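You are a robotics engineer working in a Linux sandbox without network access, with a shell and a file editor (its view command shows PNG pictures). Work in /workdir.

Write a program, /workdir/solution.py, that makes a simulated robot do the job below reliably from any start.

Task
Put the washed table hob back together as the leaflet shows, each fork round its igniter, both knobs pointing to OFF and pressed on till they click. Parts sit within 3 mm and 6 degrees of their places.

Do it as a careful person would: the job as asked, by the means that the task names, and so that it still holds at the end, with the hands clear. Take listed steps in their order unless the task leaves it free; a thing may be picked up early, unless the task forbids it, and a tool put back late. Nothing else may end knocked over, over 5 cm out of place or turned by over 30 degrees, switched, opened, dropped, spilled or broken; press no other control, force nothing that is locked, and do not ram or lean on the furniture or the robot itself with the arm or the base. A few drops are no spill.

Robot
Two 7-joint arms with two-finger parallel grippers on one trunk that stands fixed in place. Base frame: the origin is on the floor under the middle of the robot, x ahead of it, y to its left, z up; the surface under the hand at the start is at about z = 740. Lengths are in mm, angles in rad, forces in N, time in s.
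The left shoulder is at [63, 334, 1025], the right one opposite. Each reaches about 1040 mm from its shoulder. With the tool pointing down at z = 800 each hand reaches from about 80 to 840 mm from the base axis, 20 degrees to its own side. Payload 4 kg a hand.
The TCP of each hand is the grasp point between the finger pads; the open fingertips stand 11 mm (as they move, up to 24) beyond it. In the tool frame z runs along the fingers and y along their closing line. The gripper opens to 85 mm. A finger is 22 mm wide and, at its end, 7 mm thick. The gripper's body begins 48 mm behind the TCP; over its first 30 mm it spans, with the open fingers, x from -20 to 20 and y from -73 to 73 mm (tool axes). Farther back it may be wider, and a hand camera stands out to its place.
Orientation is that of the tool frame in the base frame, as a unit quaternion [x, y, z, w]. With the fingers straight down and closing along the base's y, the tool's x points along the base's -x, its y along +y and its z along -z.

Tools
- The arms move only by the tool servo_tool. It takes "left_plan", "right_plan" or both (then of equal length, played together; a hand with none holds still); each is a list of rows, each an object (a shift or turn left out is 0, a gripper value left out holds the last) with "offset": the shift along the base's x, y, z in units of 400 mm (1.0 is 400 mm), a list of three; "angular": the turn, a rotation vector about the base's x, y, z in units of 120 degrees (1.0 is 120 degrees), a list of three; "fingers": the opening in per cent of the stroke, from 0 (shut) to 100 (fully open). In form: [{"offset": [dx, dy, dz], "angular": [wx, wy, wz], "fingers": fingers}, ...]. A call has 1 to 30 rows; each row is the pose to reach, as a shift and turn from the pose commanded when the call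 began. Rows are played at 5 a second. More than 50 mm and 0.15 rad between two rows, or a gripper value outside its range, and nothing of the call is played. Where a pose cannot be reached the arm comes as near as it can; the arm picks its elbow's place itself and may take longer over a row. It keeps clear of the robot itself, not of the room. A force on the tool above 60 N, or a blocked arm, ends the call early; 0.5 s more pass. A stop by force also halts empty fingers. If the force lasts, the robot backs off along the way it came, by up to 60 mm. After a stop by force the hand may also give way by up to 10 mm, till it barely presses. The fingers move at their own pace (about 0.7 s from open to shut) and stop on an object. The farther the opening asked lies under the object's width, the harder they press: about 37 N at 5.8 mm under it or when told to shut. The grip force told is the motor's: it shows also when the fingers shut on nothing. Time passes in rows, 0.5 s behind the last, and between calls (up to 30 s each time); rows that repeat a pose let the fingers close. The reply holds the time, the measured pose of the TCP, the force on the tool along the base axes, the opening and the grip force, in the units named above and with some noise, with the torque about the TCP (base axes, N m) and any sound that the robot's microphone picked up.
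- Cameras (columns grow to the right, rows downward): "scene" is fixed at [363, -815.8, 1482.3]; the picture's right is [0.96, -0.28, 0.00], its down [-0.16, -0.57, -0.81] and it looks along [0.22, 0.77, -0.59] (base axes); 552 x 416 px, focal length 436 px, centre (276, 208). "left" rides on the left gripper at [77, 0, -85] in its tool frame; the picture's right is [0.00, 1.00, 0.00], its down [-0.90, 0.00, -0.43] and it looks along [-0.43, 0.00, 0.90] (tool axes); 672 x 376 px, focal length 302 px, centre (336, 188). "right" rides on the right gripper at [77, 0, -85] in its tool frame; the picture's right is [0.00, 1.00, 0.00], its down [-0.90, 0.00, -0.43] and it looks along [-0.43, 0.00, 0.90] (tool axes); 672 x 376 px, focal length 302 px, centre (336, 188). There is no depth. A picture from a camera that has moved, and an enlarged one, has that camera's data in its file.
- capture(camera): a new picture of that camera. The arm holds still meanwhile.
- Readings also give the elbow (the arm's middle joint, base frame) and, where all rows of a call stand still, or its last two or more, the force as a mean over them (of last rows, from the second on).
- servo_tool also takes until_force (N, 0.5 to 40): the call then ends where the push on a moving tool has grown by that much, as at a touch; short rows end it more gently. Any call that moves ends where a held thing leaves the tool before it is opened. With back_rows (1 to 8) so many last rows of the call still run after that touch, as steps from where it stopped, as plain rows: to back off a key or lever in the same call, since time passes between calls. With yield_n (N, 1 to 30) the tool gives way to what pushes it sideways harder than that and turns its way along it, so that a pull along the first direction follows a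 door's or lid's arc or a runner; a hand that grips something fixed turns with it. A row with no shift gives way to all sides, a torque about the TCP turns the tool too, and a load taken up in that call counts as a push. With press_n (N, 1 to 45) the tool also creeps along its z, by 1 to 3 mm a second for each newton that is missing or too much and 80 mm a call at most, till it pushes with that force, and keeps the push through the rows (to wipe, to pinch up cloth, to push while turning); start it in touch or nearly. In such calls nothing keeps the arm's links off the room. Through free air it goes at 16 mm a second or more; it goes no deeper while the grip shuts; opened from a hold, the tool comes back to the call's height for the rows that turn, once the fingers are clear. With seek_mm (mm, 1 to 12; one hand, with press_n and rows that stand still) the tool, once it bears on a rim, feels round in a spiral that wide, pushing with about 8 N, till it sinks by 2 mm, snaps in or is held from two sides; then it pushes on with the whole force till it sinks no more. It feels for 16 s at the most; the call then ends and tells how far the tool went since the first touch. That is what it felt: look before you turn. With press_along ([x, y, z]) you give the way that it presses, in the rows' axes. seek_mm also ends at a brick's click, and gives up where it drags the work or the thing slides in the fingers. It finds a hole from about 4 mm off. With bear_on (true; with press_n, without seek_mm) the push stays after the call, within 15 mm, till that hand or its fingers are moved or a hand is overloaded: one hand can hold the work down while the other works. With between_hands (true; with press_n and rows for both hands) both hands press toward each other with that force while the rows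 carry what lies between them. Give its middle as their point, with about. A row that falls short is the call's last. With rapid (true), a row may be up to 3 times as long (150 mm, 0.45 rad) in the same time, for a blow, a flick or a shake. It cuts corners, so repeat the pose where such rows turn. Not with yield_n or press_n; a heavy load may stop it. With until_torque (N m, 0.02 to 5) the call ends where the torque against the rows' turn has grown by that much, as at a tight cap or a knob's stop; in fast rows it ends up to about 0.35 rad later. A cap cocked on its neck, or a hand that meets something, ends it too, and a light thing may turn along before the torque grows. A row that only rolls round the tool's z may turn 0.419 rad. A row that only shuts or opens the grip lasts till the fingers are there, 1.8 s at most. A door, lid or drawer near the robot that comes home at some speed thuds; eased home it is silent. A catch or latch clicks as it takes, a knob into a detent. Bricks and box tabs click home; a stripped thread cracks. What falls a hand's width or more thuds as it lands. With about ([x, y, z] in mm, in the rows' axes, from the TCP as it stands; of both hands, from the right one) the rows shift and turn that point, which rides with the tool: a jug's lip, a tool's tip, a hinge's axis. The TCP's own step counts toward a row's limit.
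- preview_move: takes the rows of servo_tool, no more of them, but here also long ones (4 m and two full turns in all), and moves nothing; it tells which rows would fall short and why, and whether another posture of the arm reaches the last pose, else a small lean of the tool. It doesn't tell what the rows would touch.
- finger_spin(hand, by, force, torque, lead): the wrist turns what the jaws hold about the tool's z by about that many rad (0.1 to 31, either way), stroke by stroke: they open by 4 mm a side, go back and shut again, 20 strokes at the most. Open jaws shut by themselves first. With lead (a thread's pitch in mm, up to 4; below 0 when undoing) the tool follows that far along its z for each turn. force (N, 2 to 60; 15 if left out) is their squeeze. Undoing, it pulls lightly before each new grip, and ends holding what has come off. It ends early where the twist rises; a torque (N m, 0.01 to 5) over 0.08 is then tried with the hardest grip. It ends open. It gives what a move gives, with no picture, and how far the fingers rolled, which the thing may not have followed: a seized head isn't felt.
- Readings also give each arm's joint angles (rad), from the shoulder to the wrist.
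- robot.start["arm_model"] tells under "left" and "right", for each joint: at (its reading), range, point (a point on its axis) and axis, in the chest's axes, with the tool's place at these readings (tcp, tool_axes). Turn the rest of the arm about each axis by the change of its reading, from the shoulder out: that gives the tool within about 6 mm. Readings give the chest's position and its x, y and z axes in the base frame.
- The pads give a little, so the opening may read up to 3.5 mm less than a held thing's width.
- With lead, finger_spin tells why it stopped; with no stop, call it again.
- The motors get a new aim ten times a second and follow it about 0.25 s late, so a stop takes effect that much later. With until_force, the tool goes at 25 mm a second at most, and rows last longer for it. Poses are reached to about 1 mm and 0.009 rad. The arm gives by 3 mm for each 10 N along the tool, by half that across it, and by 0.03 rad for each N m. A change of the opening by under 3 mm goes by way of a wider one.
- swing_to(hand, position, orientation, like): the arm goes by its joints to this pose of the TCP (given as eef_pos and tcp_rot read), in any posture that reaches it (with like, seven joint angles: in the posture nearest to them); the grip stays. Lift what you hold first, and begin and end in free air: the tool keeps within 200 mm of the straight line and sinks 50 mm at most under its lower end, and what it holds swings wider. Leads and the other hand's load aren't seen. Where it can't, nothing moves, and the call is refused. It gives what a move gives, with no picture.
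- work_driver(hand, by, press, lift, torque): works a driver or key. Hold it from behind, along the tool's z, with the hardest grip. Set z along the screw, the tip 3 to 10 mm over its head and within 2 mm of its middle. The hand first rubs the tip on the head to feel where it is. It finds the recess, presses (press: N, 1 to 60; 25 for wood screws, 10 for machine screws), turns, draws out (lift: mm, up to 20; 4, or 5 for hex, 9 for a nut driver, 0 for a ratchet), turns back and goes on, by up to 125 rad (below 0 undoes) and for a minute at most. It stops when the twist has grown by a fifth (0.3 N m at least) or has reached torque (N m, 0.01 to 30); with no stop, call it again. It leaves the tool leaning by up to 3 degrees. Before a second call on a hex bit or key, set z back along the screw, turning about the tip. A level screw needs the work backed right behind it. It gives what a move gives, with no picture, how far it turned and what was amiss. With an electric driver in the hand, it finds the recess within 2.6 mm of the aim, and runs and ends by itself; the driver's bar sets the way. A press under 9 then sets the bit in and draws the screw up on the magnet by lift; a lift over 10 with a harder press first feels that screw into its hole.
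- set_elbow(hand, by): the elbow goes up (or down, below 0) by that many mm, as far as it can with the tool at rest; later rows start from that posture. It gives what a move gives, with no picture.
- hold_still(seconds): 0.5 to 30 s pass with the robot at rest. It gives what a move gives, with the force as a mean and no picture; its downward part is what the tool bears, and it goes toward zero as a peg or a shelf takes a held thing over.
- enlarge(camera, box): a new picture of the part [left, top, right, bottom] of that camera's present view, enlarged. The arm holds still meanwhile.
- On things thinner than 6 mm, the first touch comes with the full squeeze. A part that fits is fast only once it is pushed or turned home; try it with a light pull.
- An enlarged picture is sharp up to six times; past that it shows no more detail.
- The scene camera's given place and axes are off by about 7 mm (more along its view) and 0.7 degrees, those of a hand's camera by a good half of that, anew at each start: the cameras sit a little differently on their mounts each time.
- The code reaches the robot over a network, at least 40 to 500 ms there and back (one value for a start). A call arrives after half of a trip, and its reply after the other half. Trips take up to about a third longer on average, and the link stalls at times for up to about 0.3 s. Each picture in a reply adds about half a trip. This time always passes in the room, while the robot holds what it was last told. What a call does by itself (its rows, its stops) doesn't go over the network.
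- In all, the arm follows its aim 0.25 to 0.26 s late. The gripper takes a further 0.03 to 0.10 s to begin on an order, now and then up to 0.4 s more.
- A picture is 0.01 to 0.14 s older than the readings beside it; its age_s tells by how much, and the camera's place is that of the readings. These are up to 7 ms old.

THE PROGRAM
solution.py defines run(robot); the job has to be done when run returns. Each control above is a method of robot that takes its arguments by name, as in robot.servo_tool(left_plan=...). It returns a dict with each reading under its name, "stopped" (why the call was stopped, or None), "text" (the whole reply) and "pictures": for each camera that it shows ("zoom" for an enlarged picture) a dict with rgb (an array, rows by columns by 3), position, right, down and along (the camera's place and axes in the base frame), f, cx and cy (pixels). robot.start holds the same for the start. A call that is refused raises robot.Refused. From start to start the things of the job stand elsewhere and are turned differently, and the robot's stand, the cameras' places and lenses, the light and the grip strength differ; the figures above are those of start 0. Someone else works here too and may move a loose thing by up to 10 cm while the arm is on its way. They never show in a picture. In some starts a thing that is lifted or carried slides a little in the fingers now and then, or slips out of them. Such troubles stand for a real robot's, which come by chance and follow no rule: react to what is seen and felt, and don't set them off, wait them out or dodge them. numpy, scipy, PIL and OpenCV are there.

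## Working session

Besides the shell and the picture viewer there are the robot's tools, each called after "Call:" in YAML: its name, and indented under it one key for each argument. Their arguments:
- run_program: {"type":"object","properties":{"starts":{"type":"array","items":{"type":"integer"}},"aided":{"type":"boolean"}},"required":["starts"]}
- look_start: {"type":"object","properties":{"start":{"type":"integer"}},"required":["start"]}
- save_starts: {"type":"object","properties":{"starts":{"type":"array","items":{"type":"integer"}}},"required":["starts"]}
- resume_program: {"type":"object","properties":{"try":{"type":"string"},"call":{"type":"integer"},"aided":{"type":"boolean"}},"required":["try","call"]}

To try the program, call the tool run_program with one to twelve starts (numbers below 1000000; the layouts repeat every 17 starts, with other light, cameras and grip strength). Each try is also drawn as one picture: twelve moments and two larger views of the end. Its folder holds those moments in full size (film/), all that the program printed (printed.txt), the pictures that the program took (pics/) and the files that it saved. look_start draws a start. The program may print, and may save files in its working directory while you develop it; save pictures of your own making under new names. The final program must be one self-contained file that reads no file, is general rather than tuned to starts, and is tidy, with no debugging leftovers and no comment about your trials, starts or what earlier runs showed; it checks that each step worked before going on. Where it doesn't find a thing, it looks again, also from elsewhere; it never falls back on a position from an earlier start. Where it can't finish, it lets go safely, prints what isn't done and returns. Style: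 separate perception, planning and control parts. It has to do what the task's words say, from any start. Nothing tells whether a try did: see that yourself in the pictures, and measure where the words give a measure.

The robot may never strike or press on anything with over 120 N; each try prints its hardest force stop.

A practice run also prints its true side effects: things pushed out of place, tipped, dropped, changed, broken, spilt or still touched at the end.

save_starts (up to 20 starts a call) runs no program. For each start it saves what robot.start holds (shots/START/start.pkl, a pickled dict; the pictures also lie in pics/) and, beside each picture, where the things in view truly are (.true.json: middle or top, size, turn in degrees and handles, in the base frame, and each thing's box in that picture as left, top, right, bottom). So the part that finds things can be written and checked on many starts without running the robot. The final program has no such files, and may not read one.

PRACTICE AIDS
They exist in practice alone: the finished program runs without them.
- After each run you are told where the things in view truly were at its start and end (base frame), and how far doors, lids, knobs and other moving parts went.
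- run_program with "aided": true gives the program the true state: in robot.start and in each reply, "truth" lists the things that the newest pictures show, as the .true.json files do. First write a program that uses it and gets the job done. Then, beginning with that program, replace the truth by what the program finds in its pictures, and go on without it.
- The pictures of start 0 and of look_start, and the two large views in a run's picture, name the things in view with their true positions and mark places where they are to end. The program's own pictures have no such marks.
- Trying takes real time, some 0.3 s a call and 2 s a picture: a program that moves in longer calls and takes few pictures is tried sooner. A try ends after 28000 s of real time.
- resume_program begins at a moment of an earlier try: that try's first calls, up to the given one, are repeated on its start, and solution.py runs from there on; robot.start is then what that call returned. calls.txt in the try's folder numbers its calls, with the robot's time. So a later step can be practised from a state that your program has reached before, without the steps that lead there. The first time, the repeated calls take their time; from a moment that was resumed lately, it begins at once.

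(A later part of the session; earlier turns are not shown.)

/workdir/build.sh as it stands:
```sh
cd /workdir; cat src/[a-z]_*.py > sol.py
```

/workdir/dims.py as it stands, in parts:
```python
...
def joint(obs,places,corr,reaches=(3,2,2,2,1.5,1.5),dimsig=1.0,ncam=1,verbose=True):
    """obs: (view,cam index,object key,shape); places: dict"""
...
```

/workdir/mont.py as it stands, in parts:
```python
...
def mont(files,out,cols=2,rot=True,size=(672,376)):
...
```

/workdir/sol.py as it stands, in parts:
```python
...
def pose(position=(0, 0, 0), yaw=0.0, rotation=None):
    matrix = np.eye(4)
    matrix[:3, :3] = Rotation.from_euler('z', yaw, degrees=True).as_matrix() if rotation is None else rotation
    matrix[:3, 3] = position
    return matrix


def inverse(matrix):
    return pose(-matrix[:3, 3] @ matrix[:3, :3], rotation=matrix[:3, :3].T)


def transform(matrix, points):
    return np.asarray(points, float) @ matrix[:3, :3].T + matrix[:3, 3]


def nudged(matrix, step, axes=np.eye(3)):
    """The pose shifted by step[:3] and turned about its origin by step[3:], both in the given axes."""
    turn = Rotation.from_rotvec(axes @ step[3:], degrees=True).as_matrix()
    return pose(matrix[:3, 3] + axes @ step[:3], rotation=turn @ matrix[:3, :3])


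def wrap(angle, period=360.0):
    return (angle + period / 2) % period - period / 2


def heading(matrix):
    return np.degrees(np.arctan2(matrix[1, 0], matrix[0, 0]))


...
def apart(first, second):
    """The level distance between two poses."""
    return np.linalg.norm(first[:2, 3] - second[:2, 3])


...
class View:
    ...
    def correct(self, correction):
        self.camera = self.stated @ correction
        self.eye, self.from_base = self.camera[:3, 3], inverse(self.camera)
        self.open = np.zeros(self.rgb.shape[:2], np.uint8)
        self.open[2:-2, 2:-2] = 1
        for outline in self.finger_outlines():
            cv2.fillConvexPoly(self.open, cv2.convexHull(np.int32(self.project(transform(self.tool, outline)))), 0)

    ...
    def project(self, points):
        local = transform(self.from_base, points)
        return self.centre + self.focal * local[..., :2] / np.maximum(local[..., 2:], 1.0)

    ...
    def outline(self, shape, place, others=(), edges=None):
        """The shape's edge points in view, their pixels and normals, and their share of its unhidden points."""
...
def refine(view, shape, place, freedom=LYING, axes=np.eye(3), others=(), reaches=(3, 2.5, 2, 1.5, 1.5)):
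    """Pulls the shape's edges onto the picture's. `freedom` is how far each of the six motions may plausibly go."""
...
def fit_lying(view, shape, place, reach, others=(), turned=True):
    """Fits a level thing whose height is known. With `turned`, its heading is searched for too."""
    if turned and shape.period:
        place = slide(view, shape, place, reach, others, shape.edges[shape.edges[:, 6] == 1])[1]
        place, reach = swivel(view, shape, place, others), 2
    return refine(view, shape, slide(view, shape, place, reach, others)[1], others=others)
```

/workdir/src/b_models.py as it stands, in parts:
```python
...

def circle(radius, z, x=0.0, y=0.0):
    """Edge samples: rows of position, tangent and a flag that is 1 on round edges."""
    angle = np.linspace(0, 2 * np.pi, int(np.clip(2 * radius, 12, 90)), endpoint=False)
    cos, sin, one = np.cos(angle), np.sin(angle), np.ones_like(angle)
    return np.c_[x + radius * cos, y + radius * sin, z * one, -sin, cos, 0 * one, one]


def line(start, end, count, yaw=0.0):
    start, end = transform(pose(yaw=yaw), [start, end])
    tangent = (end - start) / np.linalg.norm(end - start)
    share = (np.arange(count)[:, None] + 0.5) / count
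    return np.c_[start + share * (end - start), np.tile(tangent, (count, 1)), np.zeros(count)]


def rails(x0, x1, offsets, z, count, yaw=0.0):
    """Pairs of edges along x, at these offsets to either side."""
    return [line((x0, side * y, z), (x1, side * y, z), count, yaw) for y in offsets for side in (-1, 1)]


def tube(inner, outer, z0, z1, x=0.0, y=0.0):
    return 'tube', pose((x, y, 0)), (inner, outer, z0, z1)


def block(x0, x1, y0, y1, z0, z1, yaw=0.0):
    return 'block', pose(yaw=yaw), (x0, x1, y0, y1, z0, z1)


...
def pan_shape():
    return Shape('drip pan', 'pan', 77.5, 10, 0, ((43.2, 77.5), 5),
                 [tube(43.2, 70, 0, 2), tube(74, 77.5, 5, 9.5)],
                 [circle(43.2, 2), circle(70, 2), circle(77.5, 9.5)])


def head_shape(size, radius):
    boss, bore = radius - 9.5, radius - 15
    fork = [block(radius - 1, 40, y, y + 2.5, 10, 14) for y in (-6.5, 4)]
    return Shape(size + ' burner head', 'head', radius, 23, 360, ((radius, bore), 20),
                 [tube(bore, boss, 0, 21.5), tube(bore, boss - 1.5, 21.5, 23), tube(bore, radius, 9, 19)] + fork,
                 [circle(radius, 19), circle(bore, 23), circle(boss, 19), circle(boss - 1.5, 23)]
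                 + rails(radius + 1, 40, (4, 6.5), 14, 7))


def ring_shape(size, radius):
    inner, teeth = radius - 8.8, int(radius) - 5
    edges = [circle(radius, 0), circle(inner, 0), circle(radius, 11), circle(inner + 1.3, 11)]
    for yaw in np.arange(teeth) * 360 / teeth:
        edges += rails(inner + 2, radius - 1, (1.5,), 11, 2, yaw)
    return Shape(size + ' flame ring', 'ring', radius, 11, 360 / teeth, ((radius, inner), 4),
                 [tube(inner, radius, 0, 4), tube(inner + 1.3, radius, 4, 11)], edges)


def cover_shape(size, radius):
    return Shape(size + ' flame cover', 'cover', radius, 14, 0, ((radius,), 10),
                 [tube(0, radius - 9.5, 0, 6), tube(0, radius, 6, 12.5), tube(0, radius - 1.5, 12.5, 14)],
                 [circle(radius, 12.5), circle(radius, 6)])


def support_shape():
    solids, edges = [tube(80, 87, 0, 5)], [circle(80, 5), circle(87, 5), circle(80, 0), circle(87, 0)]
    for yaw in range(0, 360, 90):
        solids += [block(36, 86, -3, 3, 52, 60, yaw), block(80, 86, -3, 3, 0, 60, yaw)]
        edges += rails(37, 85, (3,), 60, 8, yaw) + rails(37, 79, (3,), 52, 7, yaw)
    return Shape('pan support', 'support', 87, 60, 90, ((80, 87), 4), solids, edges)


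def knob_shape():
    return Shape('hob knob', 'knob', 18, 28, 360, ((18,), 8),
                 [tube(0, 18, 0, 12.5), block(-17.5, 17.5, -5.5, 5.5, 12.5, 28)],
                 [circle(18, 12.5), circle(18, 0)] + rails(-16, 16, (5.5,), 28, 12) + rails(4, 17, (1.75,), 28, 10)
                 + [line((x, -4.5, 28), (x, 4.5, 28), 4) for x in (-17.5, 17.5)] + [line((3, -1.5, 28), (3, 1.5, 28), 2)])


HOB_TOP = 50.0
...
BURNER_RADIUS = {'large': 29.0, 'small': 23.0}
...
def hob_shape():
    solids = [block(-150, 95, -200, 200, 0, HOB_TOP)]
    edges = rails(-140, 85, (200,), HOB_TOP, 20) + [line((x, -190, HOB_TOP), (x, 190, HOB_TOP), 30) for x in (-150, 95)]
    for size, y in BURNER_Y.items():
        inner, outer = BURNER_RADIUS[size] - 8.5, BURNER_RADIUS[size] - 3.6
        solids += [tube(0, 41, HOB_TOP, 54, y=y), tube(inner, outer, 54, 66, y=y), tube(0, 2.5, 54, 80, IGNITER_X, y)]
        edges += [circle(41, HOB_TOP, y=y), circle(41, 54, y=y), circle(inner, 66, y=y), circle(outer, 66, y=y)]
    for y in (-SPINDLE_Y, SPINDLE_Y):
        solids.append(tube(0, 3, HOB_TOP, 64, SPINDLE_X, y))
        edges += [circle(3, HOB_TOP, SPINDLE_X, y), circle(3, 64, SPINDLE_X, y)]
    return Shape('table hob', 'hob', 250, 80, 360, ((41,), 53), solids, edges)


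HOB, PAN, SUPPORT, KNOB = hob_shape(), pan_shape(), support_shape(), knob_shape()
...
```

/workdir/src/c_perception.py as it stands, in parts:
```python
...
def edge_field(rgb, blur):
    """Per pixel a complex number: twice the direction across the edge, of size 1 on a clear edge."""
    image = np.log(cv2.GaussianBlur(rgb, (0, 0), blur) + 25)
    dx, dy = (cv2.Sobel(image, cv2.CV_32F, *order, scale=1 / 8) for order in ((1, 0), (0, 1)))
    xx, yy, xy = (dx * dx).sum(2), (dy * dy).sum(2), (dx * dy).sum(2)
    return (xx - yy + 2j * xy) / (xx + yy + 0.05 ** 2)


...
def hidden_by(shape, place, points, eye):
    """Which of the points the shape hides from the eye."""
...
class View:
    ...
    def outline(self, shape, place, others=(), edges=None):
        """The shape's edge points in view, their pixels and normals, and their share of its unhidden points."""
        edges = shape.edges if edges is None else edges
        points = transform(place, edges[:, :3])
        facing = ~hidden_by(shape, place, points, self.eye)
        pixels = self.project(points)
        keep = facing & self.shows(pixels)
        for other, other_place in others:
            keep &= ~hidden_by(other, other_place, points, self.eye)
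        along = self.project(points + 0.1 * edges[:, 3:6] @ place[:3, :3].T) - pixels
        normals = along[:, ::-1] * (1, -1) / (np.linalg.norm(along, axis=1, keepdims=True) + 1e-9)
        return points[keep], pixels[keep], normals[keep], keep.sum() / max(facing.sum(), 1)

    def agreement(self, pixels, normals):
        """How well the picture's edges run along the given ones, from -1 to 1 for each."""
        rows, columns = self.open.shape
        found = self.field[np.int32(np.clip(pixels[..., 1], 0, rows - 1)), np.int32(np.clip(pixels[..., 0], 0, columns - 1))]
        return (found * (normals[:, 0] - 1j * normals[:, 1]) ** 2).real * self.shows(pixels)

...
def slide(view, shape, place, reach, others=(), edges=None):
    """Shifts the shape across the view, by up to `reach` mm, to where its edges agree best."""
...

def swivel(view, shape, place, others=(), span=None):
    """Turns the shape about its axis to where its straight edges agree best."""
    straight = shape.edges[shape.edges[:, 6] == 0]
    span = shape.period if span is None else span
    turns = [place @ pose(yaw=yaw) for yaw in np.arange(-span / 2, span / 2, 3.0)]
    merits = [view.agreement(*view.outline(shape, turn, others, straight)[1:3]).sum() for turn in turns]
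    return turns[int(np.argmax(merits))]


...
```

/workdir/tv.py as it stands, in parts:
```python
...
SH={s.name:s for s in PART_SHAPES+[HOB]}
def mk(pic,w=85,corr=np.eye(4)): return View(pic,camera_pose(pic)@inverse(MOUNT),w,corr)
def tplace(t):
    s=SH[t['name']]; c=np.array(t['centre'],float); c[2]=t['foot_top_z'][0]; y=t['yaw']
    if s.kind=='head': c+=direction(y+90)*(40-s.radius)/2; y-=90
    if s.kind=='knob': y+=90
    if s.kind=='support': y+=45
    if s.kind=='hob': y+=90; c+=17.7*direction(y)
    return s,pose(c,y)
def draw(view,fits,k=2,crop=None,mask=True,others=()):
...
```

```bash
cd /workdir; python - <<'E'
s=open('src/b_models.py').read()
def rep(a,b):
    global s
    assert a in s,a
    s=s.replace(a,b)
rep("[tube(43.2, 70, 0, 2), tube(74, 77.5, 5, 9.5)],\n                 [circle(43.2, 2), circle(70, 2), circle(77.5, 9.5)]","[tube(43.2, 69, 0, 2), tube(74, 77, 5, 9.7)],\n                 [circle(43.1, 2.7), circle(69, 2), circle(77, 9.7)]")
rep("tube(bore, radius, 9, 19)] + fork","tube(bore, radius - 0.4, 9, 19)] + fork")
rep("[circle(radius, 19), circle(bore, 23)","[circle(radius - 0.4, 19), circle(bore, 23)")
rep("(4, 6.5), 14, 7)","(4, 6.3), 14, 7)")
rep("inner, teeth = radius - 8.8, int(radius) - 5\n    edges = [circle(radius, 0), circle(inner, 0), circle(radius, 11), circle(inner + 1.3, 11)]","inner, outer, teeth = radius - 8.6, radius - 0.3, int(radius) - 5\n    edges = [circle(outer, 0), circle(inner, 0), circle(outer - 0.2, 11), circle(inner + 1, 11)]")
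rep("[tube(inner, radius, 0, 4), tube(inner + 1.3, radius, 4, 11)]","[tube(inner, outer, 0, 4), tube(inner + 1, outer - 0.2, 4, 11)]")
rep("[tube(80, 87, 0, 5)], [circle(80, 5), circle(87, 5), circle(80, 0), circle(87, 0)]","[tube(79.3, 87, 0, 5.5)], [circle(radius, z) for radius in (79.3, 87) for z in (0, 5.5)]")
rep("block(36, 86, -3, 3, 52, 60, yaw), block(80, 86, -3, 3, 0, 60, yaw)","block(36, 86, -3.3, 3.3, 51.5, 59.3, yaw), block(80, 86, -3.3, 3.3, 0, 59.3, yaw)")
rep("rails(37, 85, (3,), 60, 8, yaw) + rails(37, 79, (3,), 52, 7, yaw)","rails(37, 85, (3.3,), 59.3, 8, yaw) + rails(37, 79, (3.3,), 51.5, 7, yaw)")
rep("block(-17.5, 17.5, -5.5","block(-17, 17, -5.5"); rep("for x in (-17.5, 17.5)]","for x in (-17, 17)]"); rep("(1.75,), 28, 10","(1.6,), 28.3, 10")
rep("[block(-150, 95, -200, 200, 0, HOB_TOP)]","[block(-150, 95, -199, 199, 0, 48.5)]")
rep("rails(-140, 85, (200,), HOB_TOP, 20) + [line((x, -190, HOB_TOP), (x, 190, HOB_TOP), 30)","rails(-140, 85, (199,), 48.5, 20) + [line((x, -190, 48.5), (x, 190, 48.5), 30)")
rep("BURNER_RADIUS[size] - 8.5, BURNER_RADIUS[size] - 3.6","BURNER_RADIUS[size] - 8.7, BURNER_RADIUS[size] - 4.1")
rep("tube(inner, outer, 54, 66, y=y)","tube(inner, outer, 54, 65.2, y=y)"); rep("circle(inner, 66, y=y), circle(outer, 66, y=y)","circle(inner, 65.2, y=y), circle(outer, 65.7, y=y)")
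open('src/b_models.py','w').write(s)
E
sh build.sh
cat > t3.py <<'E'
from dims import *
import sys,time
st=sys.argv[1]
D,T=pickle.load(open(f'runs/016_start{st}/survey.pkl','rb'))
things=[tplace(t) for t in T if t['name'] in SH]
for hand in ('left','right'):
    V=[mk(d[2],d[3]) for d in D if d[0]==hand]
    corr=np.eye(4)
    for it in range(2):
        obs=[]
        for v in V:
            v.correct(corr)
            for k,(s,p) in enumerate(things):
                if v.outline(s,p)[3]<(0.3 if s is HOB else 0.6): continue
                f=fit_lying(v,s,p,(16,4)[it],turned=s.kind=='ring' and it>0)
                if f.score>0.35: obs.append((v,k,f))
        def res(x):
            c=nudged(np.eye(4),x[:6]); out=[]
            for v,k,f in obs:
                P=f.pt+np.r_[things[k][1][:2,3]+x[6+2*k:8+2*k]-f.place[:2,3],0]
                l=transform(inverse(v.stated@c),P); out.append(v.centre+v.focal*l[:2]/l[2]-f.px)
            return np.r_[np.ravel(out),x[6:]/50]
        for v,k,f in obs: f.pt=v.outline(f.shape,f.place)[0].mean(0); f.px=v.project(f.pt)
        r=least_squares(res,np.zeros(6+2*len(things)),loss='soft_l1',f_scale=0.5)
        corr=nudged(np.eye(4),r.x[:6]); print(hand,len(obs),r.x[:6].round(2),'rms',np.sqrt(np.mean(r.fun[:2*len(obs)]**2)).round(2))
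    places={k:pose(np.r_[r.x[6+2*k:8+2*k]+things[k][1][:2,3],740],heading(f.place)) for v,k,f in obs}
    places,cc=joint([(v,0,k,f.shape) for v,k,f in obs],places,[corr],dimsig=0.001,verbose=False,reaches=(2,2,1.5,1.5))
    for k in sorted(places):
        s,p=things[k]; row=''
        for v in V:
            if any(o[0] is v and o[1]==k for o in obs):
                f=refine(v,s,places[k]); e=(f.place-places[k])[:2,3]; row+=' |%4.1f %4.1f %2d'%(*e,f.score*100)
            else: row+=' |'+' '*12
        print('%-18s'%s.name,'%4.1f %4.1f'%tuple((places[k]-p)[:2,3]),row)
E
python t3.py 2; python t3.py 16
```

```text
left 37 [ 0.01  0.29  3.98  0.64  0.05 -0.18] rms 0.34
left 36 [ 0.07  0.05  4.07  0.61  0.03 -0.18] rms 0.16
cam [ 0.12 -0.07  3.75] [ 0.583  0.01  -0.151]
table hob           0.5 -0.8  |-0.3 -0.0 80 |             |-0.1 -0.0 83 | 0.0 -0.2 83 | 0.1  0.2 77 | 0.3  0.4 78 |            
drip pan            1.1 -0.1  | 0.1  0.0 68 |-0.1  0.0 71 |             |             |             |             |            
large burner head   0.4  0.5  | 0.1 -0.2 81 |-0.2 -0.0 82 |             |             |-0.1  0.0 91 | 0.1  0.0 85 | 0.1 -0.1 84
large flame ring    0.0  0.2  | 0.1  0.0 53 |-0.3  0.1 52 |             |             | 0.1 -0.0 56 |             |            
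large flame cover   0.7  0.3  |-0.0 -0.1 93 |-0.5 -0.4 80 |             |             |-0.0 -0.2 73 |-0.0  0.1 94 | 0.2  0.1 81
pan support         1.2  0.3  |             |             | 0.0 -0.0 84 |             |             |             |            
small burner head  -0.0 -0.1  | 0.3  0.0 78 |-0.2 -0.0 76 |-0.2 -0.0 77 |             | 0.1  0.1 71 |             |            
small flame ring    0.5 -0.4  | 0.0 -0.0 44 |             |             |             |             |             |            
small flame cover   0.7 -1.7  | 0.1  0.0 80 |             |             |             |             |             |            
pan support         1.0 -1.6  | 0.0  0.0 79 |             |             |             |             |             |            
hob knob            0.7 -0.7  |-0.3  0.1 69 |-0.4 -0.2 72 |-0.5 -0.2 64 |             |             | 0.1 -0.3 76 | 0.3  0.3 76
hob knob            0.2 -0.2  | 0.1 -0.5 76 |-0.1  0.5 70 |             |             |             |             | 0.2  0.3 75
right 34 [ -1.2   -1.26 -11.74  -0.14  -0.25   0.06] rms 0.65
right 38 [ -1.14  -1.07 -11.78  -0.11  -0.26   0.09] rms 0.55
cam [ -1.2   -1.1  -11.83] [-0.103 -0.254  0.084]
table hob           0.0 -0.8  |-0.2 -0.3 69 |             |-0.1 -0.2 82 | 0.1 -0.0 79 | 0.1  0.0 77 | 0.0  0.2 76 |            
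large burner head  -0.2 -0.1  |-0.2 -0.3 60 | 0.3 -0.2 67 |             |             |             |-0.4  0.8 66 |            
large flame ring   -0.7  0.2  | 0.1 -0.4 53 | 0.1 -0.2 44 |             |             |             |-0.5  0.3 48 | 0.1  0.3 49
large flame cover   0.7 -2.1  |-0.5  1.8 76 |-0.2  1.4 70 | 0.5 -1.0 57 |             |             |-0.2 -0.4 61 | 0.1  0.1 46
drip pan           -1.3 -1.1  | 0.1 -0.1 66 |-0.0  0.0 69 |             |             |             |             |            
small burner head  -0.7 -0.1  | 0.1 -0.5 72 | 0.2 -0.3 78 |             |             |-0.2  0.0 88 |-0.0  0.1 81 | 0.1  0.1 84
small flame ring   -0.6 -0.4  |-0.3  0.2 44 | 0.1 -0.0 52 | 0.2  0.4 49 |             |             |             |-0.0 -0.2 52
small flame cover  -0.7 -0.4  | 0.2  0.1 93 | 0.0 -0.1 80 |             |             |-1.0 -1.3 66 |-0.2 -0.0 62 |-1.5 -1.3 70
pan support        -0.7 -1.1  |-0.1 -0.3 73 |             |-0.0  0.0 80 |             |             |             |            
hob knob            0.1 -1.2  |             |             |             | 0.0  0.0 60 |             |             |            
hob knob           -0.5  0.2  |-0.0 -0.0 68 |-0.1  0.2 61 |             |             |             |             |            
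left 37 [ 1.36  0.21 -3.31 -0.17  0.21  0.28] rms 0.58
left 38 [ 1.51  0.45 -2.52 -0.11  0.2   0.22] rms 0.37
cam [ 1.44  0.51 -3.13] [-0.099  0.211  0.195]
table hob           0.7 -0.8  |-0.3  0.1 75 |             |-0.3  0.2 83 | 0.0 -0.1 79 | 0.6 -0.2 71 | 0.4  0.1 75 |            
drip pan            0.0 -0.4  | 0.5  0.1 56 |-0.0 -0.1 60 |-0.6 -0.1 62 |             |             | 0.9  1.4 54 |            
large burner head  -0.4 -1.5  |-0.4  0.0 67 | 0.2 -0.1 65 |-0.1 -0.0 70 |             |             | 0.1 -0.2 66 | 0.0 -0.0 81
large flame ring    0.1 -0.2  |-0.2  0.3 48 | 0.1  0.4 46 |             |             |             |             | 0.0 -0.4 53
large flame cover   0.3 -1.2  |-0.3  0.4 84 | 0.8  0.5 70 |             |             |-0.2 -1.6 73 |             |            
pan support        -0.3 -0.7  | 0.3  0.6 62 |             |-0.0 -0.2 75 |             |             |             |            
small burner head   0.1 -0.4  |-0.2 -0.1 65 | 0.3  0.3 64 |             |             |             |             |            
small flame ring    0.2 -0.5  |-0.5  0.0 56 | 1.3  0.5 43 |             |             | 0.2 -0.0 51 | 0.1  0.0 53 |-0.1 -0.0 54
small flame cover   0.1 -0.6  |-0.7 -0.1 88 |-0.1 -0.3 85 |-0.3 -0.8 71 |             | 0.2 -1.1 69 |             |-0.0 -0.1 54
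hob knob           -1.0 -1.1  |             |             |-0.0  0.2 61 |             |             |-0.1 -0.2 52 |            
hob knob           -0.7 -0.2  |-0.8  1.0 48 |             | 0.1 -0.2 58 |             |             |             |            
right 31 [ 3.79 -0.15  3.11 -0.2   0.33 -0.12] rms 0.77
right 29 [ 3.84 -0.46  3.28 -0.26  0.32 -0.17] rms 0.77
cam [ 3.36 -0.43  3.36] [-0.24   0.392 -0.09 ]
table hob           1.0  0.7  |-0.0  0.4 81 |             |-0.6  0.3 83 | 0.1  0.2 73 |-0.2 -0.2 86 |             |            
large flame ring   -0.1  0.7  | 0.0 -0.1 56 |-0.1  0.3 52 |             |             |             |-0.1  0.1 53 | 0.0 -0.0 58
large flame cover   2.4 -3.9  |             | 0.3 -0.0 64 |             |             |             | 0.6 -0.4 65 |            
drip pan            0.3  0.9  |-0.0  0.1 75 |-0.2  0.2 80 | 0.2  0.2 79 |             |             |             | 0.0 -0.3 75
small burner head  -0.3  0.5  |-0.1 -0.2 90 |-0.1  0.2 83 |             |             | 0.0  0.0 92 | 0.1 -0.1 90 |-0.0 -0.0 92
small flame cover   1.4 -4.6  |             |-0.5 -0.0 70 | 0.7  0.1 74 | 0.9  1.0 54 |             |-1.2 -0.9 60 |            
pan support         1.7 -0.1  |-0.1  0.4 75 |             |             | 0.0 -0.2 78 |             |             |            
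hob knob            0.5  0.5  | 0.1  0.3 66 |             |-0.1  0.5 68 | 0.3 -0.1 78 |-0.7 -0.1 77 |             |            
```

```bash
cd /workdir; cat > t4.py <<'E'
from tv import *
ims=[]
for st,hand,x in ((2,'right',[-1.2,-1.1,-11.83,-0.103,-0.254,0.084]),(16,'right',[3.36,-0.43,3.36,-0.24,0.392,-0.09])):
    D,T=pickle.load(open(f'runs/016_start{st}/survey.pkl','rb'))
    corr=nudged(np.eye(4),np.array(x))
    for d in D:
        if d[0]!=hand: continue
        v=mk(d[2],d[3],corr)
        for t in T:
            if 'cover' in t['name']:
                s,p=tplace(t)
                if v.outline(s,p)[3]>0.6:
                    f=fit_lying(v,s,p,6); print(st,s.name,(f.place-p)[:2,3].round(1),round(f.score,2))
                    ims.append(draw(v,[(s,f.place)],6,10))
mont.mont(ims,'v/z.png',6,False,(300,280))
E
python t4.py
```

```text
2 large flame cover [ 0.1 -0.2] 0.76
2 small flame cover [-0.5 -0.4] 0.94
2 large flame cover [ 0.7 -1.7] 0.67
2 small flame cover [-0.6 -0.5] 0.79
2 large flame cover [ 1.2 -3. ] 0.58
2 small flame cover [-1.6 -1.7] 0.66
2 large flame cover [ 0.4 -2.5] 0.62
2 small flame cover [-0.9 -0.4] 0.63
2 large flame cover [ 0.1 -0.1] 0.65
2 small flame cover [1.8 2.6] 0.53
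16 large flame cover [-0.8  1.3] 0.85
16 small flame cover [ 1.  -4.7] 0.7
16 small flame cover [ 2.1 -4.5] 0.74
16 small flame cover [-0.4  1.4] 0.69
16 large flame cover [-0.7  1.2] 0.84
16 small flame cover [ 0.2 -5.5] 0.61
```

View /workdir/v/z.png

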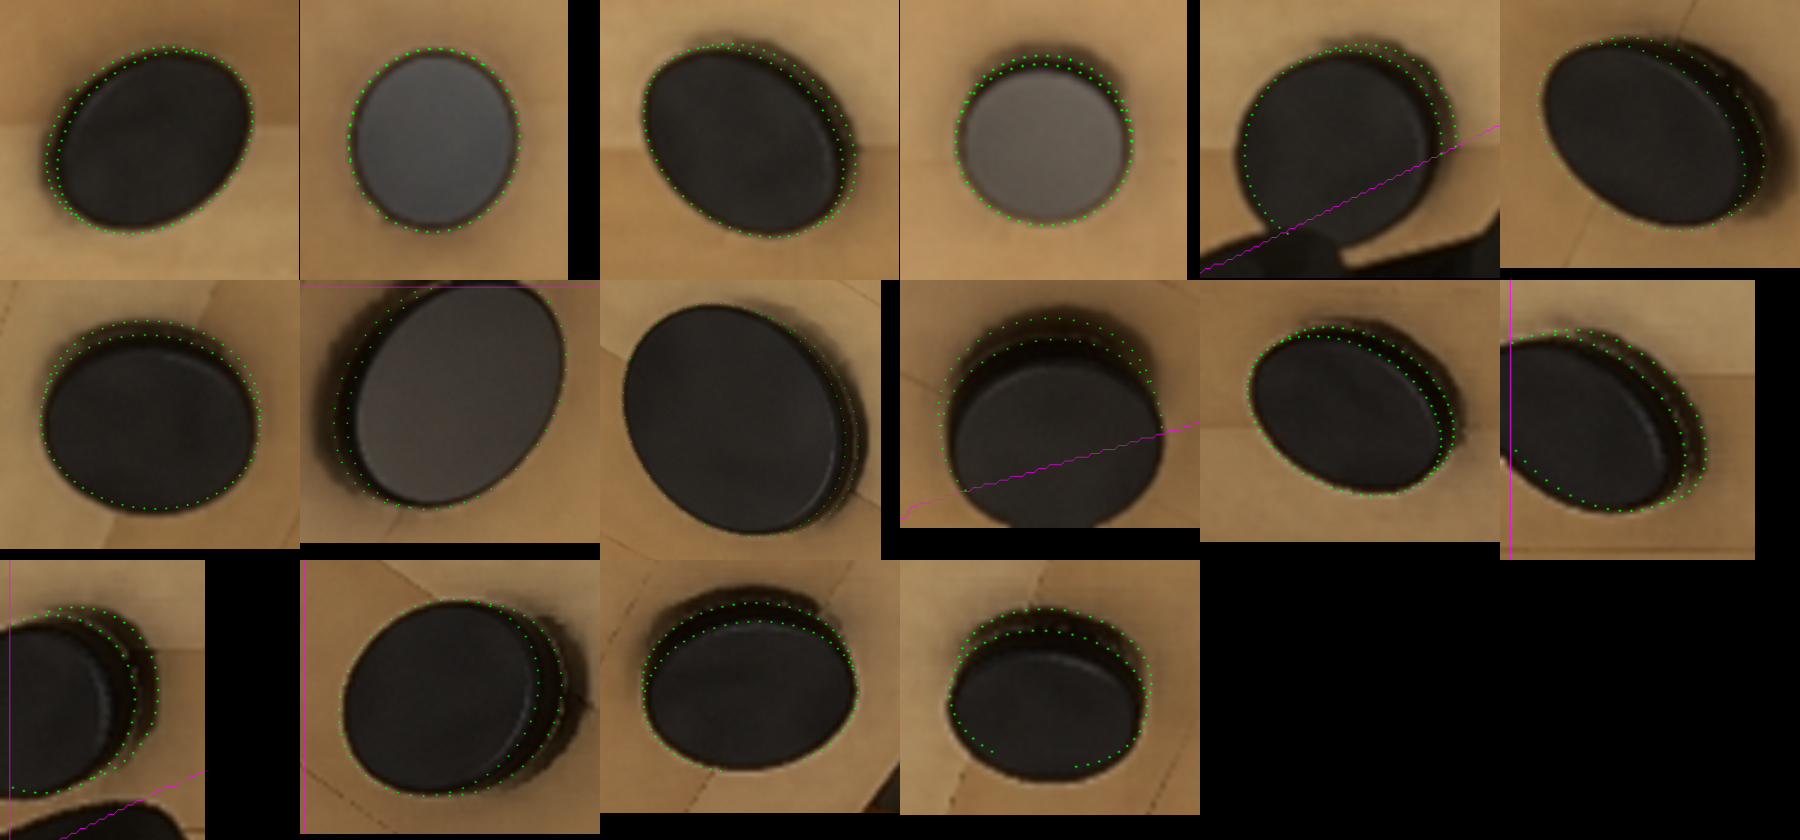

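```bash
cd /workdir; cat > cal.py <<'E'
from dims import *
out={}
for st in (1,2,5,8,10,16):
  D,T=pickle.load(open(f'runs/016_start{st}/survey.pkl','rb'))
  things=[tplace(t) for t in T if t['name'] in SH]
  for hand in ('left','right'):
    V=[mk(d[2],d[3]) for d in D if d[0]==hand]
    corr=np.eye(4)
    for it in range(2):
        obs=[]
        for v in V:
            v.correct(corr)
            for k,(s,p) in enumerate(things):
                if s.kind=='cover' or v.outline(s,p)[3]<(0.3 if s is HOB else 0.6): continue
                f=fit_lying(v,s,p,(16,4)[it],turned=False)
                if f.score>0.35: obs.append((v,k,f))
        def res(x):
            c=nudged(np.eye(4),x[:6]); out=[]
            for v,k,f in obs:
                P=f.pt+np.r_[things[k][1][:2,3]+x[6+2*k:8+2*k]-f.place[:2,3],0]
                l=transform(inverse(v.stated@c),P); out.append(v.centre+v.focal*l[:2]/l[2]-f.px)
            return np.r_[np.ravel(out),x[6:]/50]
        for v,k,f in obs: f.pt=v.outline(f.shape,f.place)[0].mean(0); f.px=v.project(f.pt)
        r=least_squares(res,np.zeros(6+2*len(things)),loss='soft_l1',f_scale=0.3)
        corr=nudged(np.eye(4),r.x[:6])
    places={k:pose(np.r_[r.x[6+2*k:8+2*k]+things[k][1][:2,3],740],heading(f.place)) for v,k,f in obs}
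    print(st,hand,len(obs),r.x[:6].round(2),'rms',np.sqrt(np.mean(r.fun[:2*len(obs)]**2)).round(2))
    places,cc=joint([(v,0,k,f.shape) for v,k,f in obs],places,[corr],dimsig=0.001,verbose=False,reaches=(2,2,1.5,1.5))
    off=np.median([(places[k]-things[k][1])[:3,3] for k in places],0); print('   off',off.round(2))
    out[st,hand]=(cc[0],[(s.name,places.get(k,pose(off)@p)) for k,(s,p) in enumerate(things)])
pickle.dump(out,open('data/cal.pkl','wb'))
E
python cal.py
cat > ev.py <<'E'
from tv import *
import collections,time
def evaluate(verbose=True):
    C=pickle.load(open('data/cal.pkl','rb')); rng=np.random.default_rng(0)
    E=collections.defaultdict(list); t=time.time()
    for (st,hand),(corr,things) in C.items():
        D,T=pickle.load(open(f'runs/016_start{st}/survey.pkl','rb'))
        for i,d in enumerate(D):
            if d[0]!=hand: continue
            v=mk(d[2],d[3],corr)
            for n,p in things:
                s=SH[n]
                if v.outline(s,p)[3]<(0.4 if s is HOB else 0.8): continue
                q=nudged(p,np.r_[rng.uniform(-4,4,2),0,0,0,rng.uniform(-180,180) if s is not HOB else 0])
                f=fit_lying(v,s,q,8,turned=s is not HOB)
                E[s.kind].append((apart(f.place,p),abs(wrap(heading(f.place)-heading(p),s.period)) if s.period else 0,f.score,st,i))
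    for k,e in E.items():
        e=np.array(e); print('%-8s n %3d  err med %.2f p90 %.2f max %.1f  yaw p90 %.1f bad %d  score p5 %.2f med %.2f'%(k,len(e),*np.percentile(e[:,0],[50,90,100]),np.percentile(e[:,1],90),(e[:,1]>8).sum(),*np.percentile(e[:,2],[5,50])))
    print(time.time()-t)
    return E
if __name__=='__main__': evaluate()
E
python ev.py
```

```text
1 left 32 [ 0.36  2.2  -2.12 -0.02 -0.34 -0.17] rms 0.4
cam [ 0.37  2.19 -2.29] [-0.034 -0.35  -0.18 ]
   off [-1.11  0.05  0.  ]
1 right 27 [-1.8   2.63  5.   -0.4   0.26 -0.16] rms 0.14
cam [-1.81  2.7   5.32] [-0.387  0.262 -0.139]
   off [0.3 0.6 0. ]
2 left 30 [ 0.06  0.03  4.07  0.61  0.03 -0.17] rms 0.17
cam [ 0.11 -0.1   3.79] [ 0.577  0.011 -0.149]
   off [ 0.47 -0.18  0.  ]
2 right 29 [ -1.27  -1.05 -11.85  -0.09  -0.24   0.07] rms 0.16
cam [ -1.19  -1.09 -11.85] [-0.099 -0.255  0.086]
   off [-0.63 -0.45  0.  ]
5 left 30 [ 0.06  2.29 -1.18 -0.31  0.15  0.22] rms 0.14
cam [ 0.19  2.52 -1.44] [-0.279  0.126  0.24 ]
   off [-0.41 -1.65  0.  ]
5 right 32 [ 2.74 -1.52  4.61 -0.03  0.19  0.09] rms 0.25
cam [ 2.76 -1.58  4.55] [-0.048  0.179  0.119]
   off [ 0.45 -0.46  0.  ]
8 left 30 [-0.86 -2.42  0.46 -0.09 -0.37  0.26] rms 0.36
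cam [-0.71 -2.43  0.35] [-0.08  -0.408  0.319]
   off [ 0.78 -1.29  0.  ]
8 right 25 [ 0.34 -4.06  2.43  0.19 -0.15 -0.11] rms 0.46
cam [ 0.58 -4.21  2.72] [ 0.172 -0.174 -0.137]
   off [0.86 0.15 0.  ]
10 left 27 [-2.3  -0.86 -1.99  0.15 -0.07  0.01] rms 0.2
cam [-2.37 -1.18 -2.66] [ 0.08  -0.064 -0.026]
   off [0.83 0.48 0.  ]
10 right 33 [ 1.05 -3.98 -4.01 -0.01  0.26  0.33] rms 0.29
cam [ 0.94 -3.94 -3.96] [-0.002  0.262  0.351]
   off [-0.02  0.34  0.  ]
16 left 31 [ 1.56  0.4  -2.29 -0.11  0.2   0.22] rms 0.38
cam [ 1.43  0.53 -3.08] [-0.091  0.213  0.196]
   off [ 0.   -0.46  0.  ]
16 right 23 [ 3.48 -0.36  3.67 -0.23  0.38 -0.1 ] rms 0.37
cam [ 3.31 -0.44  3.42] [-0.239  0.399 -0.08 ]
   off [0.4  0.59 0.  ]
hob      n  55  err med 0.24 p90 0.53 max 1.1  yaw p90 0.2 bad 0  score p5 0.73 med 0.79
pan      n  26  err med 0.14 p90 0.34 max 1.1  yaw p90 0.0 bad 0  score p5 0.58 med 0.70
ring     n  72  err med 0.28 p90 1.15 max 3.5  yaw p90 7.3 bad 4  score p5 0.43 med 0.50
head     n  65  err med 0.17 p90 0.45 max 0.9  yaw p90 4.6 bad 2  score p5 0.64 med 0.76
cover    n  77  err med 0.79 p90 3.88 max 6.2  yaw p90 0.0 bad 0  score p5 0.61 med 0.74
knob     n  73  err med 0.33 p90 0.72 max 3.5  yaw p90 3.9 bad 5  score p5 0.57 med 0.70
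support  n  17  err med 0.12 p90 0.39 max 0.7  yaw p90 0.2 bad 0  score p5 0.75 med 0.79
14.175220489501953
```

```bash
cd /workdir; cat > t5.py <<'E'
import sol,ev,sys
from sol import *
def mkf(mode,tau,off,pw):
    def edge_field(rgb,blur):
        g=cv2.GaussianBlur(rgb,(0,0),blur)
        image=np.log(g+off) if mode=='log' else g/cv2.GaussianBlur(rgb.mean(2)+20,(0,0),15)[...,None]
        dx,dy=(cv2.Sobel(image,cv2.CV_32F,*o,scale=1/8) for o in ((1,0),(0,1)))
        xx,yy,xy=(dx*dx).sum(2),(dy*dy).sum(2),(dx*dy).sum(2); t=xx+yy+1e-9
        return (xx-yy+2j*xy)/((t+tau**2) if pw==2 else t+tau*np.sqrt(t))
    return edge_field
for a in [('lin',0.05,0,2),('lin',0.1,0,2),('lin',0.08,0,1),('lin',0.2,0,1)]:
    print(a); sol.edge_field=mkf(*a); ev.evaluate()
E
python t5.py
```

```text
('lin', 0.05, 0, 2)
hob      n  55  err med 0.24 p90 0.53 max 1.1  yaw p90 0.2 bad 0  score p5 0.72 med 0.79
pan      n  26  err med 0.14 p90 0.35 max 0.5  yaw p90 0.0 bad 0  score p5 0.57 med 0.68
ring     n  72  err med 0.27 p90 1.40 max 12.3  yaw p90 7.4 bad 4  score p5 0.38 med 0.49
head     n  65  err med 0.17 p90 0.44 max 0.9  yaw p90 4.6 bad 2  score p5 0.64 med 0.78
cover    n  77  err med 0.79 p90 3.62 max 6.2  yaw p90 0.0 bad 0  score p5 0.58 med 0.73
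knob     n  73  err med 0.30 p90 0.76 max 3.5  yaw p90 3.8 bad 4  score p5 0.54 med 0.68
support  n  17  err med 0.10 p90 0.38 max 0.7  yaw p90 0.2 bad 0  score p5 0.73 med 0.76
15.495680093765259
('lin', 0.1, 0, 2)
hob      n  55  err med 0.24 p90 0.50 max 1.1  yaw p90 0.2 bad 0  score p5 0.63 med 0.71
pan      n  26  err med 0.14 p90 0.37 max 0.4  yaw p90 0.0 bad 0  score p5 0.40 med 0.52
ring     n  72  err med 0.23 p90 0.63 max 3.6  yaw p90 5.8 bad 2  score p5 0.30 med 0.40
head     n  65  err med 0.16 p90 0.46 max 0.9  yaw p90 4.4 bad 1  score p5 0.47 med 0.68
cover    n  77  err med 0.58 p90 3.21 max 6.2  yaw p90 0.0 bad 0  score p5 0.51 med 0.66
knob     n  73  err med 0.30 p90 0.91 max 3.4  yaw p90 4.7 bad 6  score p5 0.49 med 0.60
support  n  17  err med 0.12 p90 0.38 max 0.7  yaw p90 0.2 bad 0  score p5 0.66 med 0.70
13.863939046859741
('lin', 0.08, 0, 1)
hob      n  55  err med 0.24 p90 0.52 max 1.1  yaw p90 0.2 bad 0  score p5 0.57 med 0.63
pan      n  26  err med 0.13 p90 0.36 max 0.4  yaw p90 0.0 bad 0  score p5 0.43 med 0.52
ring     n  72  err med 0.26 p90 1.41 max 12.2  yaw p90 6.1 bad 2  score p5 0.29 med 0.37
head     n  65  err med 0.17 p90 0.43 max 0.9  yaw p90 4.6 bad 1  score p5 0.48 med 0.62
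cover    n  77  err med 0.58 p90 3.10 max 6.2  yaw p90 0.0 bad 0  score p5 0.46 med 0.59
knob     n  73  err med 0.30 p90 0.76 max 3.5  yaw p90 4.5 bad 6  score p5 0.45 med 0.56
support  n  17  err med 0.12 p90 0.38 max 0.7  yaw p90 0.2 bad 0  score p5 0.60 med 0.63
15.161569356918335
('lin', 0.2, 0, 1)
hob      n  55  err med 0.24 p90 0.50 max 1.1  yaw p90 0.2 bad 0  score p5 0.42 med 0.48
pan      n  26  err med 0.13 p90 0.35 max 0.4  yaw p90 0.0 bad 0  score p5 0.28 med 0.35
ring     n  72  err med 0.22 p90 0.74 max 9.0  yaw p90 6.0 bad 2  score p5 0.19 med 0.26
head     n  65  err med 0.17 p90 0.45 max 0.9  yaw p90 4.4 bad 1  score p5 0.31 med 0.46
cover    n  77  err med 0.52 p90 1.26 max 6.2  yaw p90 0.0 bad 0  score p5 0.35 med 0.45
knob     n  73  err med 0.29 p90 0.78 max 3.4  yaw p90 3.6 bad 3  score p5 0.34 med 0.44
support  n  17  err med 0.10 p90 0.39 max 0.7  yaw p90 0.2 bad 0  score p5 0.46 med 0.48
13.360149621963501
```

```bash
cd /workdir; python - <<'E'
s=open('src/b_models.py').read()
def rep(a,b):
    global s
    assert a in s,a
    s=s.replace(a,b)
rep('''def circle(radius, z, x=0.0, y=0.0):
    """Edge samples: rows of position, tangent and a flag that is 1 on round edges."""''','''STRAIGHT, ROUND, FAR_HALF, NEAR_HALF = range(4)


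def circle(radius, z, x=0.0, y=0.0, sort=ROUND):
    """Edge samples: rows of position, tangent and sort. Some edges are clear on one half only."""''')
rep("0 * one, one]","0 * one, sort * one]")
rep("np.zeros(count)]","np.full(count, STRAIGHT)]")
rep("[circle(radius, 12.5), circle(radius, 6)])","[circle(radius, 12.5, sort=FAR_HALF), circle(radius - 1.5, 14, sort=NEAR_HALF)])")
open('src/b_models.py','w').write(s)
s=open('src/c_perception.py').read()
rep('''        facing = ~hidden_by(shape, place, points, self.eye)
''','''        sight = transform(inverse(place), self.eye) - edges[:, :3]
        toward = (sight[:, 0] * edges[:, 4] - sight[:, 1] * edges[:, 3]) / np.linalg.norm(sight, axis=1)
        facing = ~hidden_by(shape, place, points, self.eye)
        facing &= np.select([edges[:, 6] == FAR_HALF, edges[:, 6] == NEAR_HALF], [toward < 0.15, toward >= 0.15], True)
''')
a=s.index('def swivel')
s=s[:a]+'''def headings(view, shape, place, others=()):
    """The three turns of the shape about its axis at which its straight edges agree best."""
    straight = shape.edges[shape.edges[:, 6] == STRAIGHT]
    turns = [place @ pose(yaw=yaw) for yaw in np.arange(0, shape.period, 4.0)]
    merits = np.array([view.agreement(*view.outline(shape, turn, others, straight)[1:3]).sum() for turn in turns])
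    peaks = merits >= ndimage.maximum_filter1d(merits, 1 + len(turns) // 20, mode='wrap')
    return [turns[index] for index in np.argsort(-merits) if peaks[index]][:3]


def fit_lying(view, shape, place, reach, others=(), turned=True):
    """Fits a level thing whose height is known. With `turned`, its heading is searched for too."""
    starts = [place]
    if turned and shape.period:
        place = slide(view, shape, place, reach, others, shape.edges[shape.edges[:, 6] != STRAIGHT])[1]
        starts, reach = headings(view, shape, place, others), 4
    fits = [refine(view, shape, slide(view, shape, start, reach, others)[1], others=others) for start in starts]
    return max(fits, key=lambda fit: fit.score)
'''
open('src/c_perception.py','w').write(s)
E
sh build.sh; python ev.py; sed -i "s/^for a in .*/for a in [('lin',0.08,0,2),('log',0.08,25,2)]:/" t5.py; python t5.py
```

```text
hob      n  55  err med 0.24 p90 0.54 max 1.1  yaw p90 0.2 bad 0  score p5 0.73 med 0.79
pan      n  26  err med 0.14 p90 0.35 max 0.5  yaw p90 0.0 bad 0  score p5 0.58 med 0.70
ring     n  72  err med 0.22 p90 0.85 max 3.4  yaw p90 7.5 bad 7  score p5 0.44 med 0.51
head     n  65  err med 0.16 p90 0.42 max 0.9  yaw p90 4.8 bad 3  score p5 0.63 med 0.76
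cover    n  74  err med 0.54 p90 1.19 max 1.8  yaw p90 0.0 bad 0  score p5 0.82 med 0.90
knob     n  73  err med 0.33 p90 0.71 max 3.6  yaw p90 2.5 bad 3  score p5 0.58 med 0.70
support  n  17  err med 0.11 p90 0.40 max 0.7  yaw p90 0.2 bad 0  score p5 0.75 med 0.79
16.79161810874939
('lin', 0.08, 0, 2)
hob      n  55  err med 0.24 p90 0.50 max 1.1  yaw p90 0.2 bad 0  score p5 0.67 med 0.74
pan      n  26  err med 0.15 p90 0.34 max 0.5  yaw p90 0.0 bad 0  score p5 0.47 med 0.58
ring     n  72  err med 0.20 p90 0.56 max 3.5  yaw p90 6.9 bad 4  score p5 0.34 med 0.45
head     n  65  err med 0.17 p90 0.46 max 0.9  yaw p90 3.9 bad 2  score p5 0.53 med 0.71
cover    n  74  err med 0.52 p90 1.12 max 1.8  yaw p90 0.0 bad 0  score p5 0.72 med 0.82
knob     n  73  err med 0.29 p90 0.62 max 3.3  yaw p90 2.5 bad 3  score p5 0.52 med 0.64
support  n  17  err med 0.11 p90 0.37 max 0.7  yaw p90 0.2 bad 0  score p5 0.68 med 0.72
16.63107991218567
('log', 0.08, 25, 2)
hob      n  55  err med 0.24 p90 0.51 max 1.1  yaw p90 0.2 bad 0  score p5 0.68 med 0.76
pan      n  26  err med 0.16 p90 0.33 max 0.5  yaw p90 0.0 bad 0  score p5 0.48 med 0.61
ring     n  72  err med 0.21 p90 0.60 max 3.4  yaw p90 7.5 bad 7  score p5 0.39 med 0.47
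head     n  65  err med 0.16 p90 0.46 max 0.9  yaw p90 4.6 bad 2  score p5 0.54 med 0.68
cover    n  74  err med 0.52 p90 1.18 max 1.8  yaw p90 0.0 bad 0  score p5 0.78 med 0.86
knob     n  73  err med 0.32 p90 0.59 max 3.5  yaw p90 1.8 bad 2  score p5 0.54 med 0.67
support  n  17  err med 0.11 p90 0.39 max 0.7  yaw p90 0.2 bad 0  score p5 0.73 med 0.76
15.881064653396606
```

```bash
cd /workdir; sed -i 's/0.05 \*\* 2/0.07 ** 2/' src/c_perception.py; sh build.sh; cat > t6.py <<'E'
from tv import *
C=pickle.load(open('data/cal.pkl','rb')); rng=np.random.default_rng(0); ims=[]
for (st,hand),(corr,things) in C.items():
    D,T=pickle.load(open(f'runs/016_start{st}/survey.pkl','rb'))
    for i,d in enumerate(D):
        if d[0]!=hand: continue
        v=mk(d[2],d[3],corr)
        for n,p in things:
            s=SH[n]
            if s.kind not in('ring','knob','head') or v.outline(s,p)[3]<0.8: continue
            q=nudged(p,np.r_[rng.uniform(-4,4,2),0,0,0,rng.uniform(-180,180)])
            f=fit_lying(v,s,q,8)
            dy=wrap(heading(f.place)-heading(p),s.period)
            if apart(f.place,p)>1.0 or (abs(dy)>6 and s.kind!='ring'):
                print(st,hand,i,n,round(apart(f.place,p),1),round(dy),round(f.score,2),round(refine(v,s,p).score,2),round(np.linalg.norm(v.eye-p[:3,3])))
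                ims.append(draw(v,[(s,f.place)],7,8))
mont.mont(ims,'v/z.png',6,False,(300,280))
E
python t6.py
```

```text
1 left 0 small burner head 0.0 -15 0.66 0.62 485
1 left 0 hob knob 0.1 -14 0.6 0.68 359
5 right 8 large burner head 0.3 -159 0.69 0.68 649
5 right 12 hob knob 0.8 14 0.59 0.72 345
8 right 10 large flame ring 3.4 0 0.51 0.34 407
8 right 12 large flame ring 3.5 0 0.47 0.46 426
10 left 2 hob knob 0.1 -10 0.54 0.55 434
16 left 0 hob knob 3.3 180 0.53 0.46 633
16 left 2 small flame ring 1.3 5 0.41 0.4 467
16 left 5 small flame ring 1.9 5 0.39 0.48 330
16 left 6 hob knob 1.8 -5 0.52 0.52 492
16 right 9 hob knob 0.3 14 0.54 0.65 442
```

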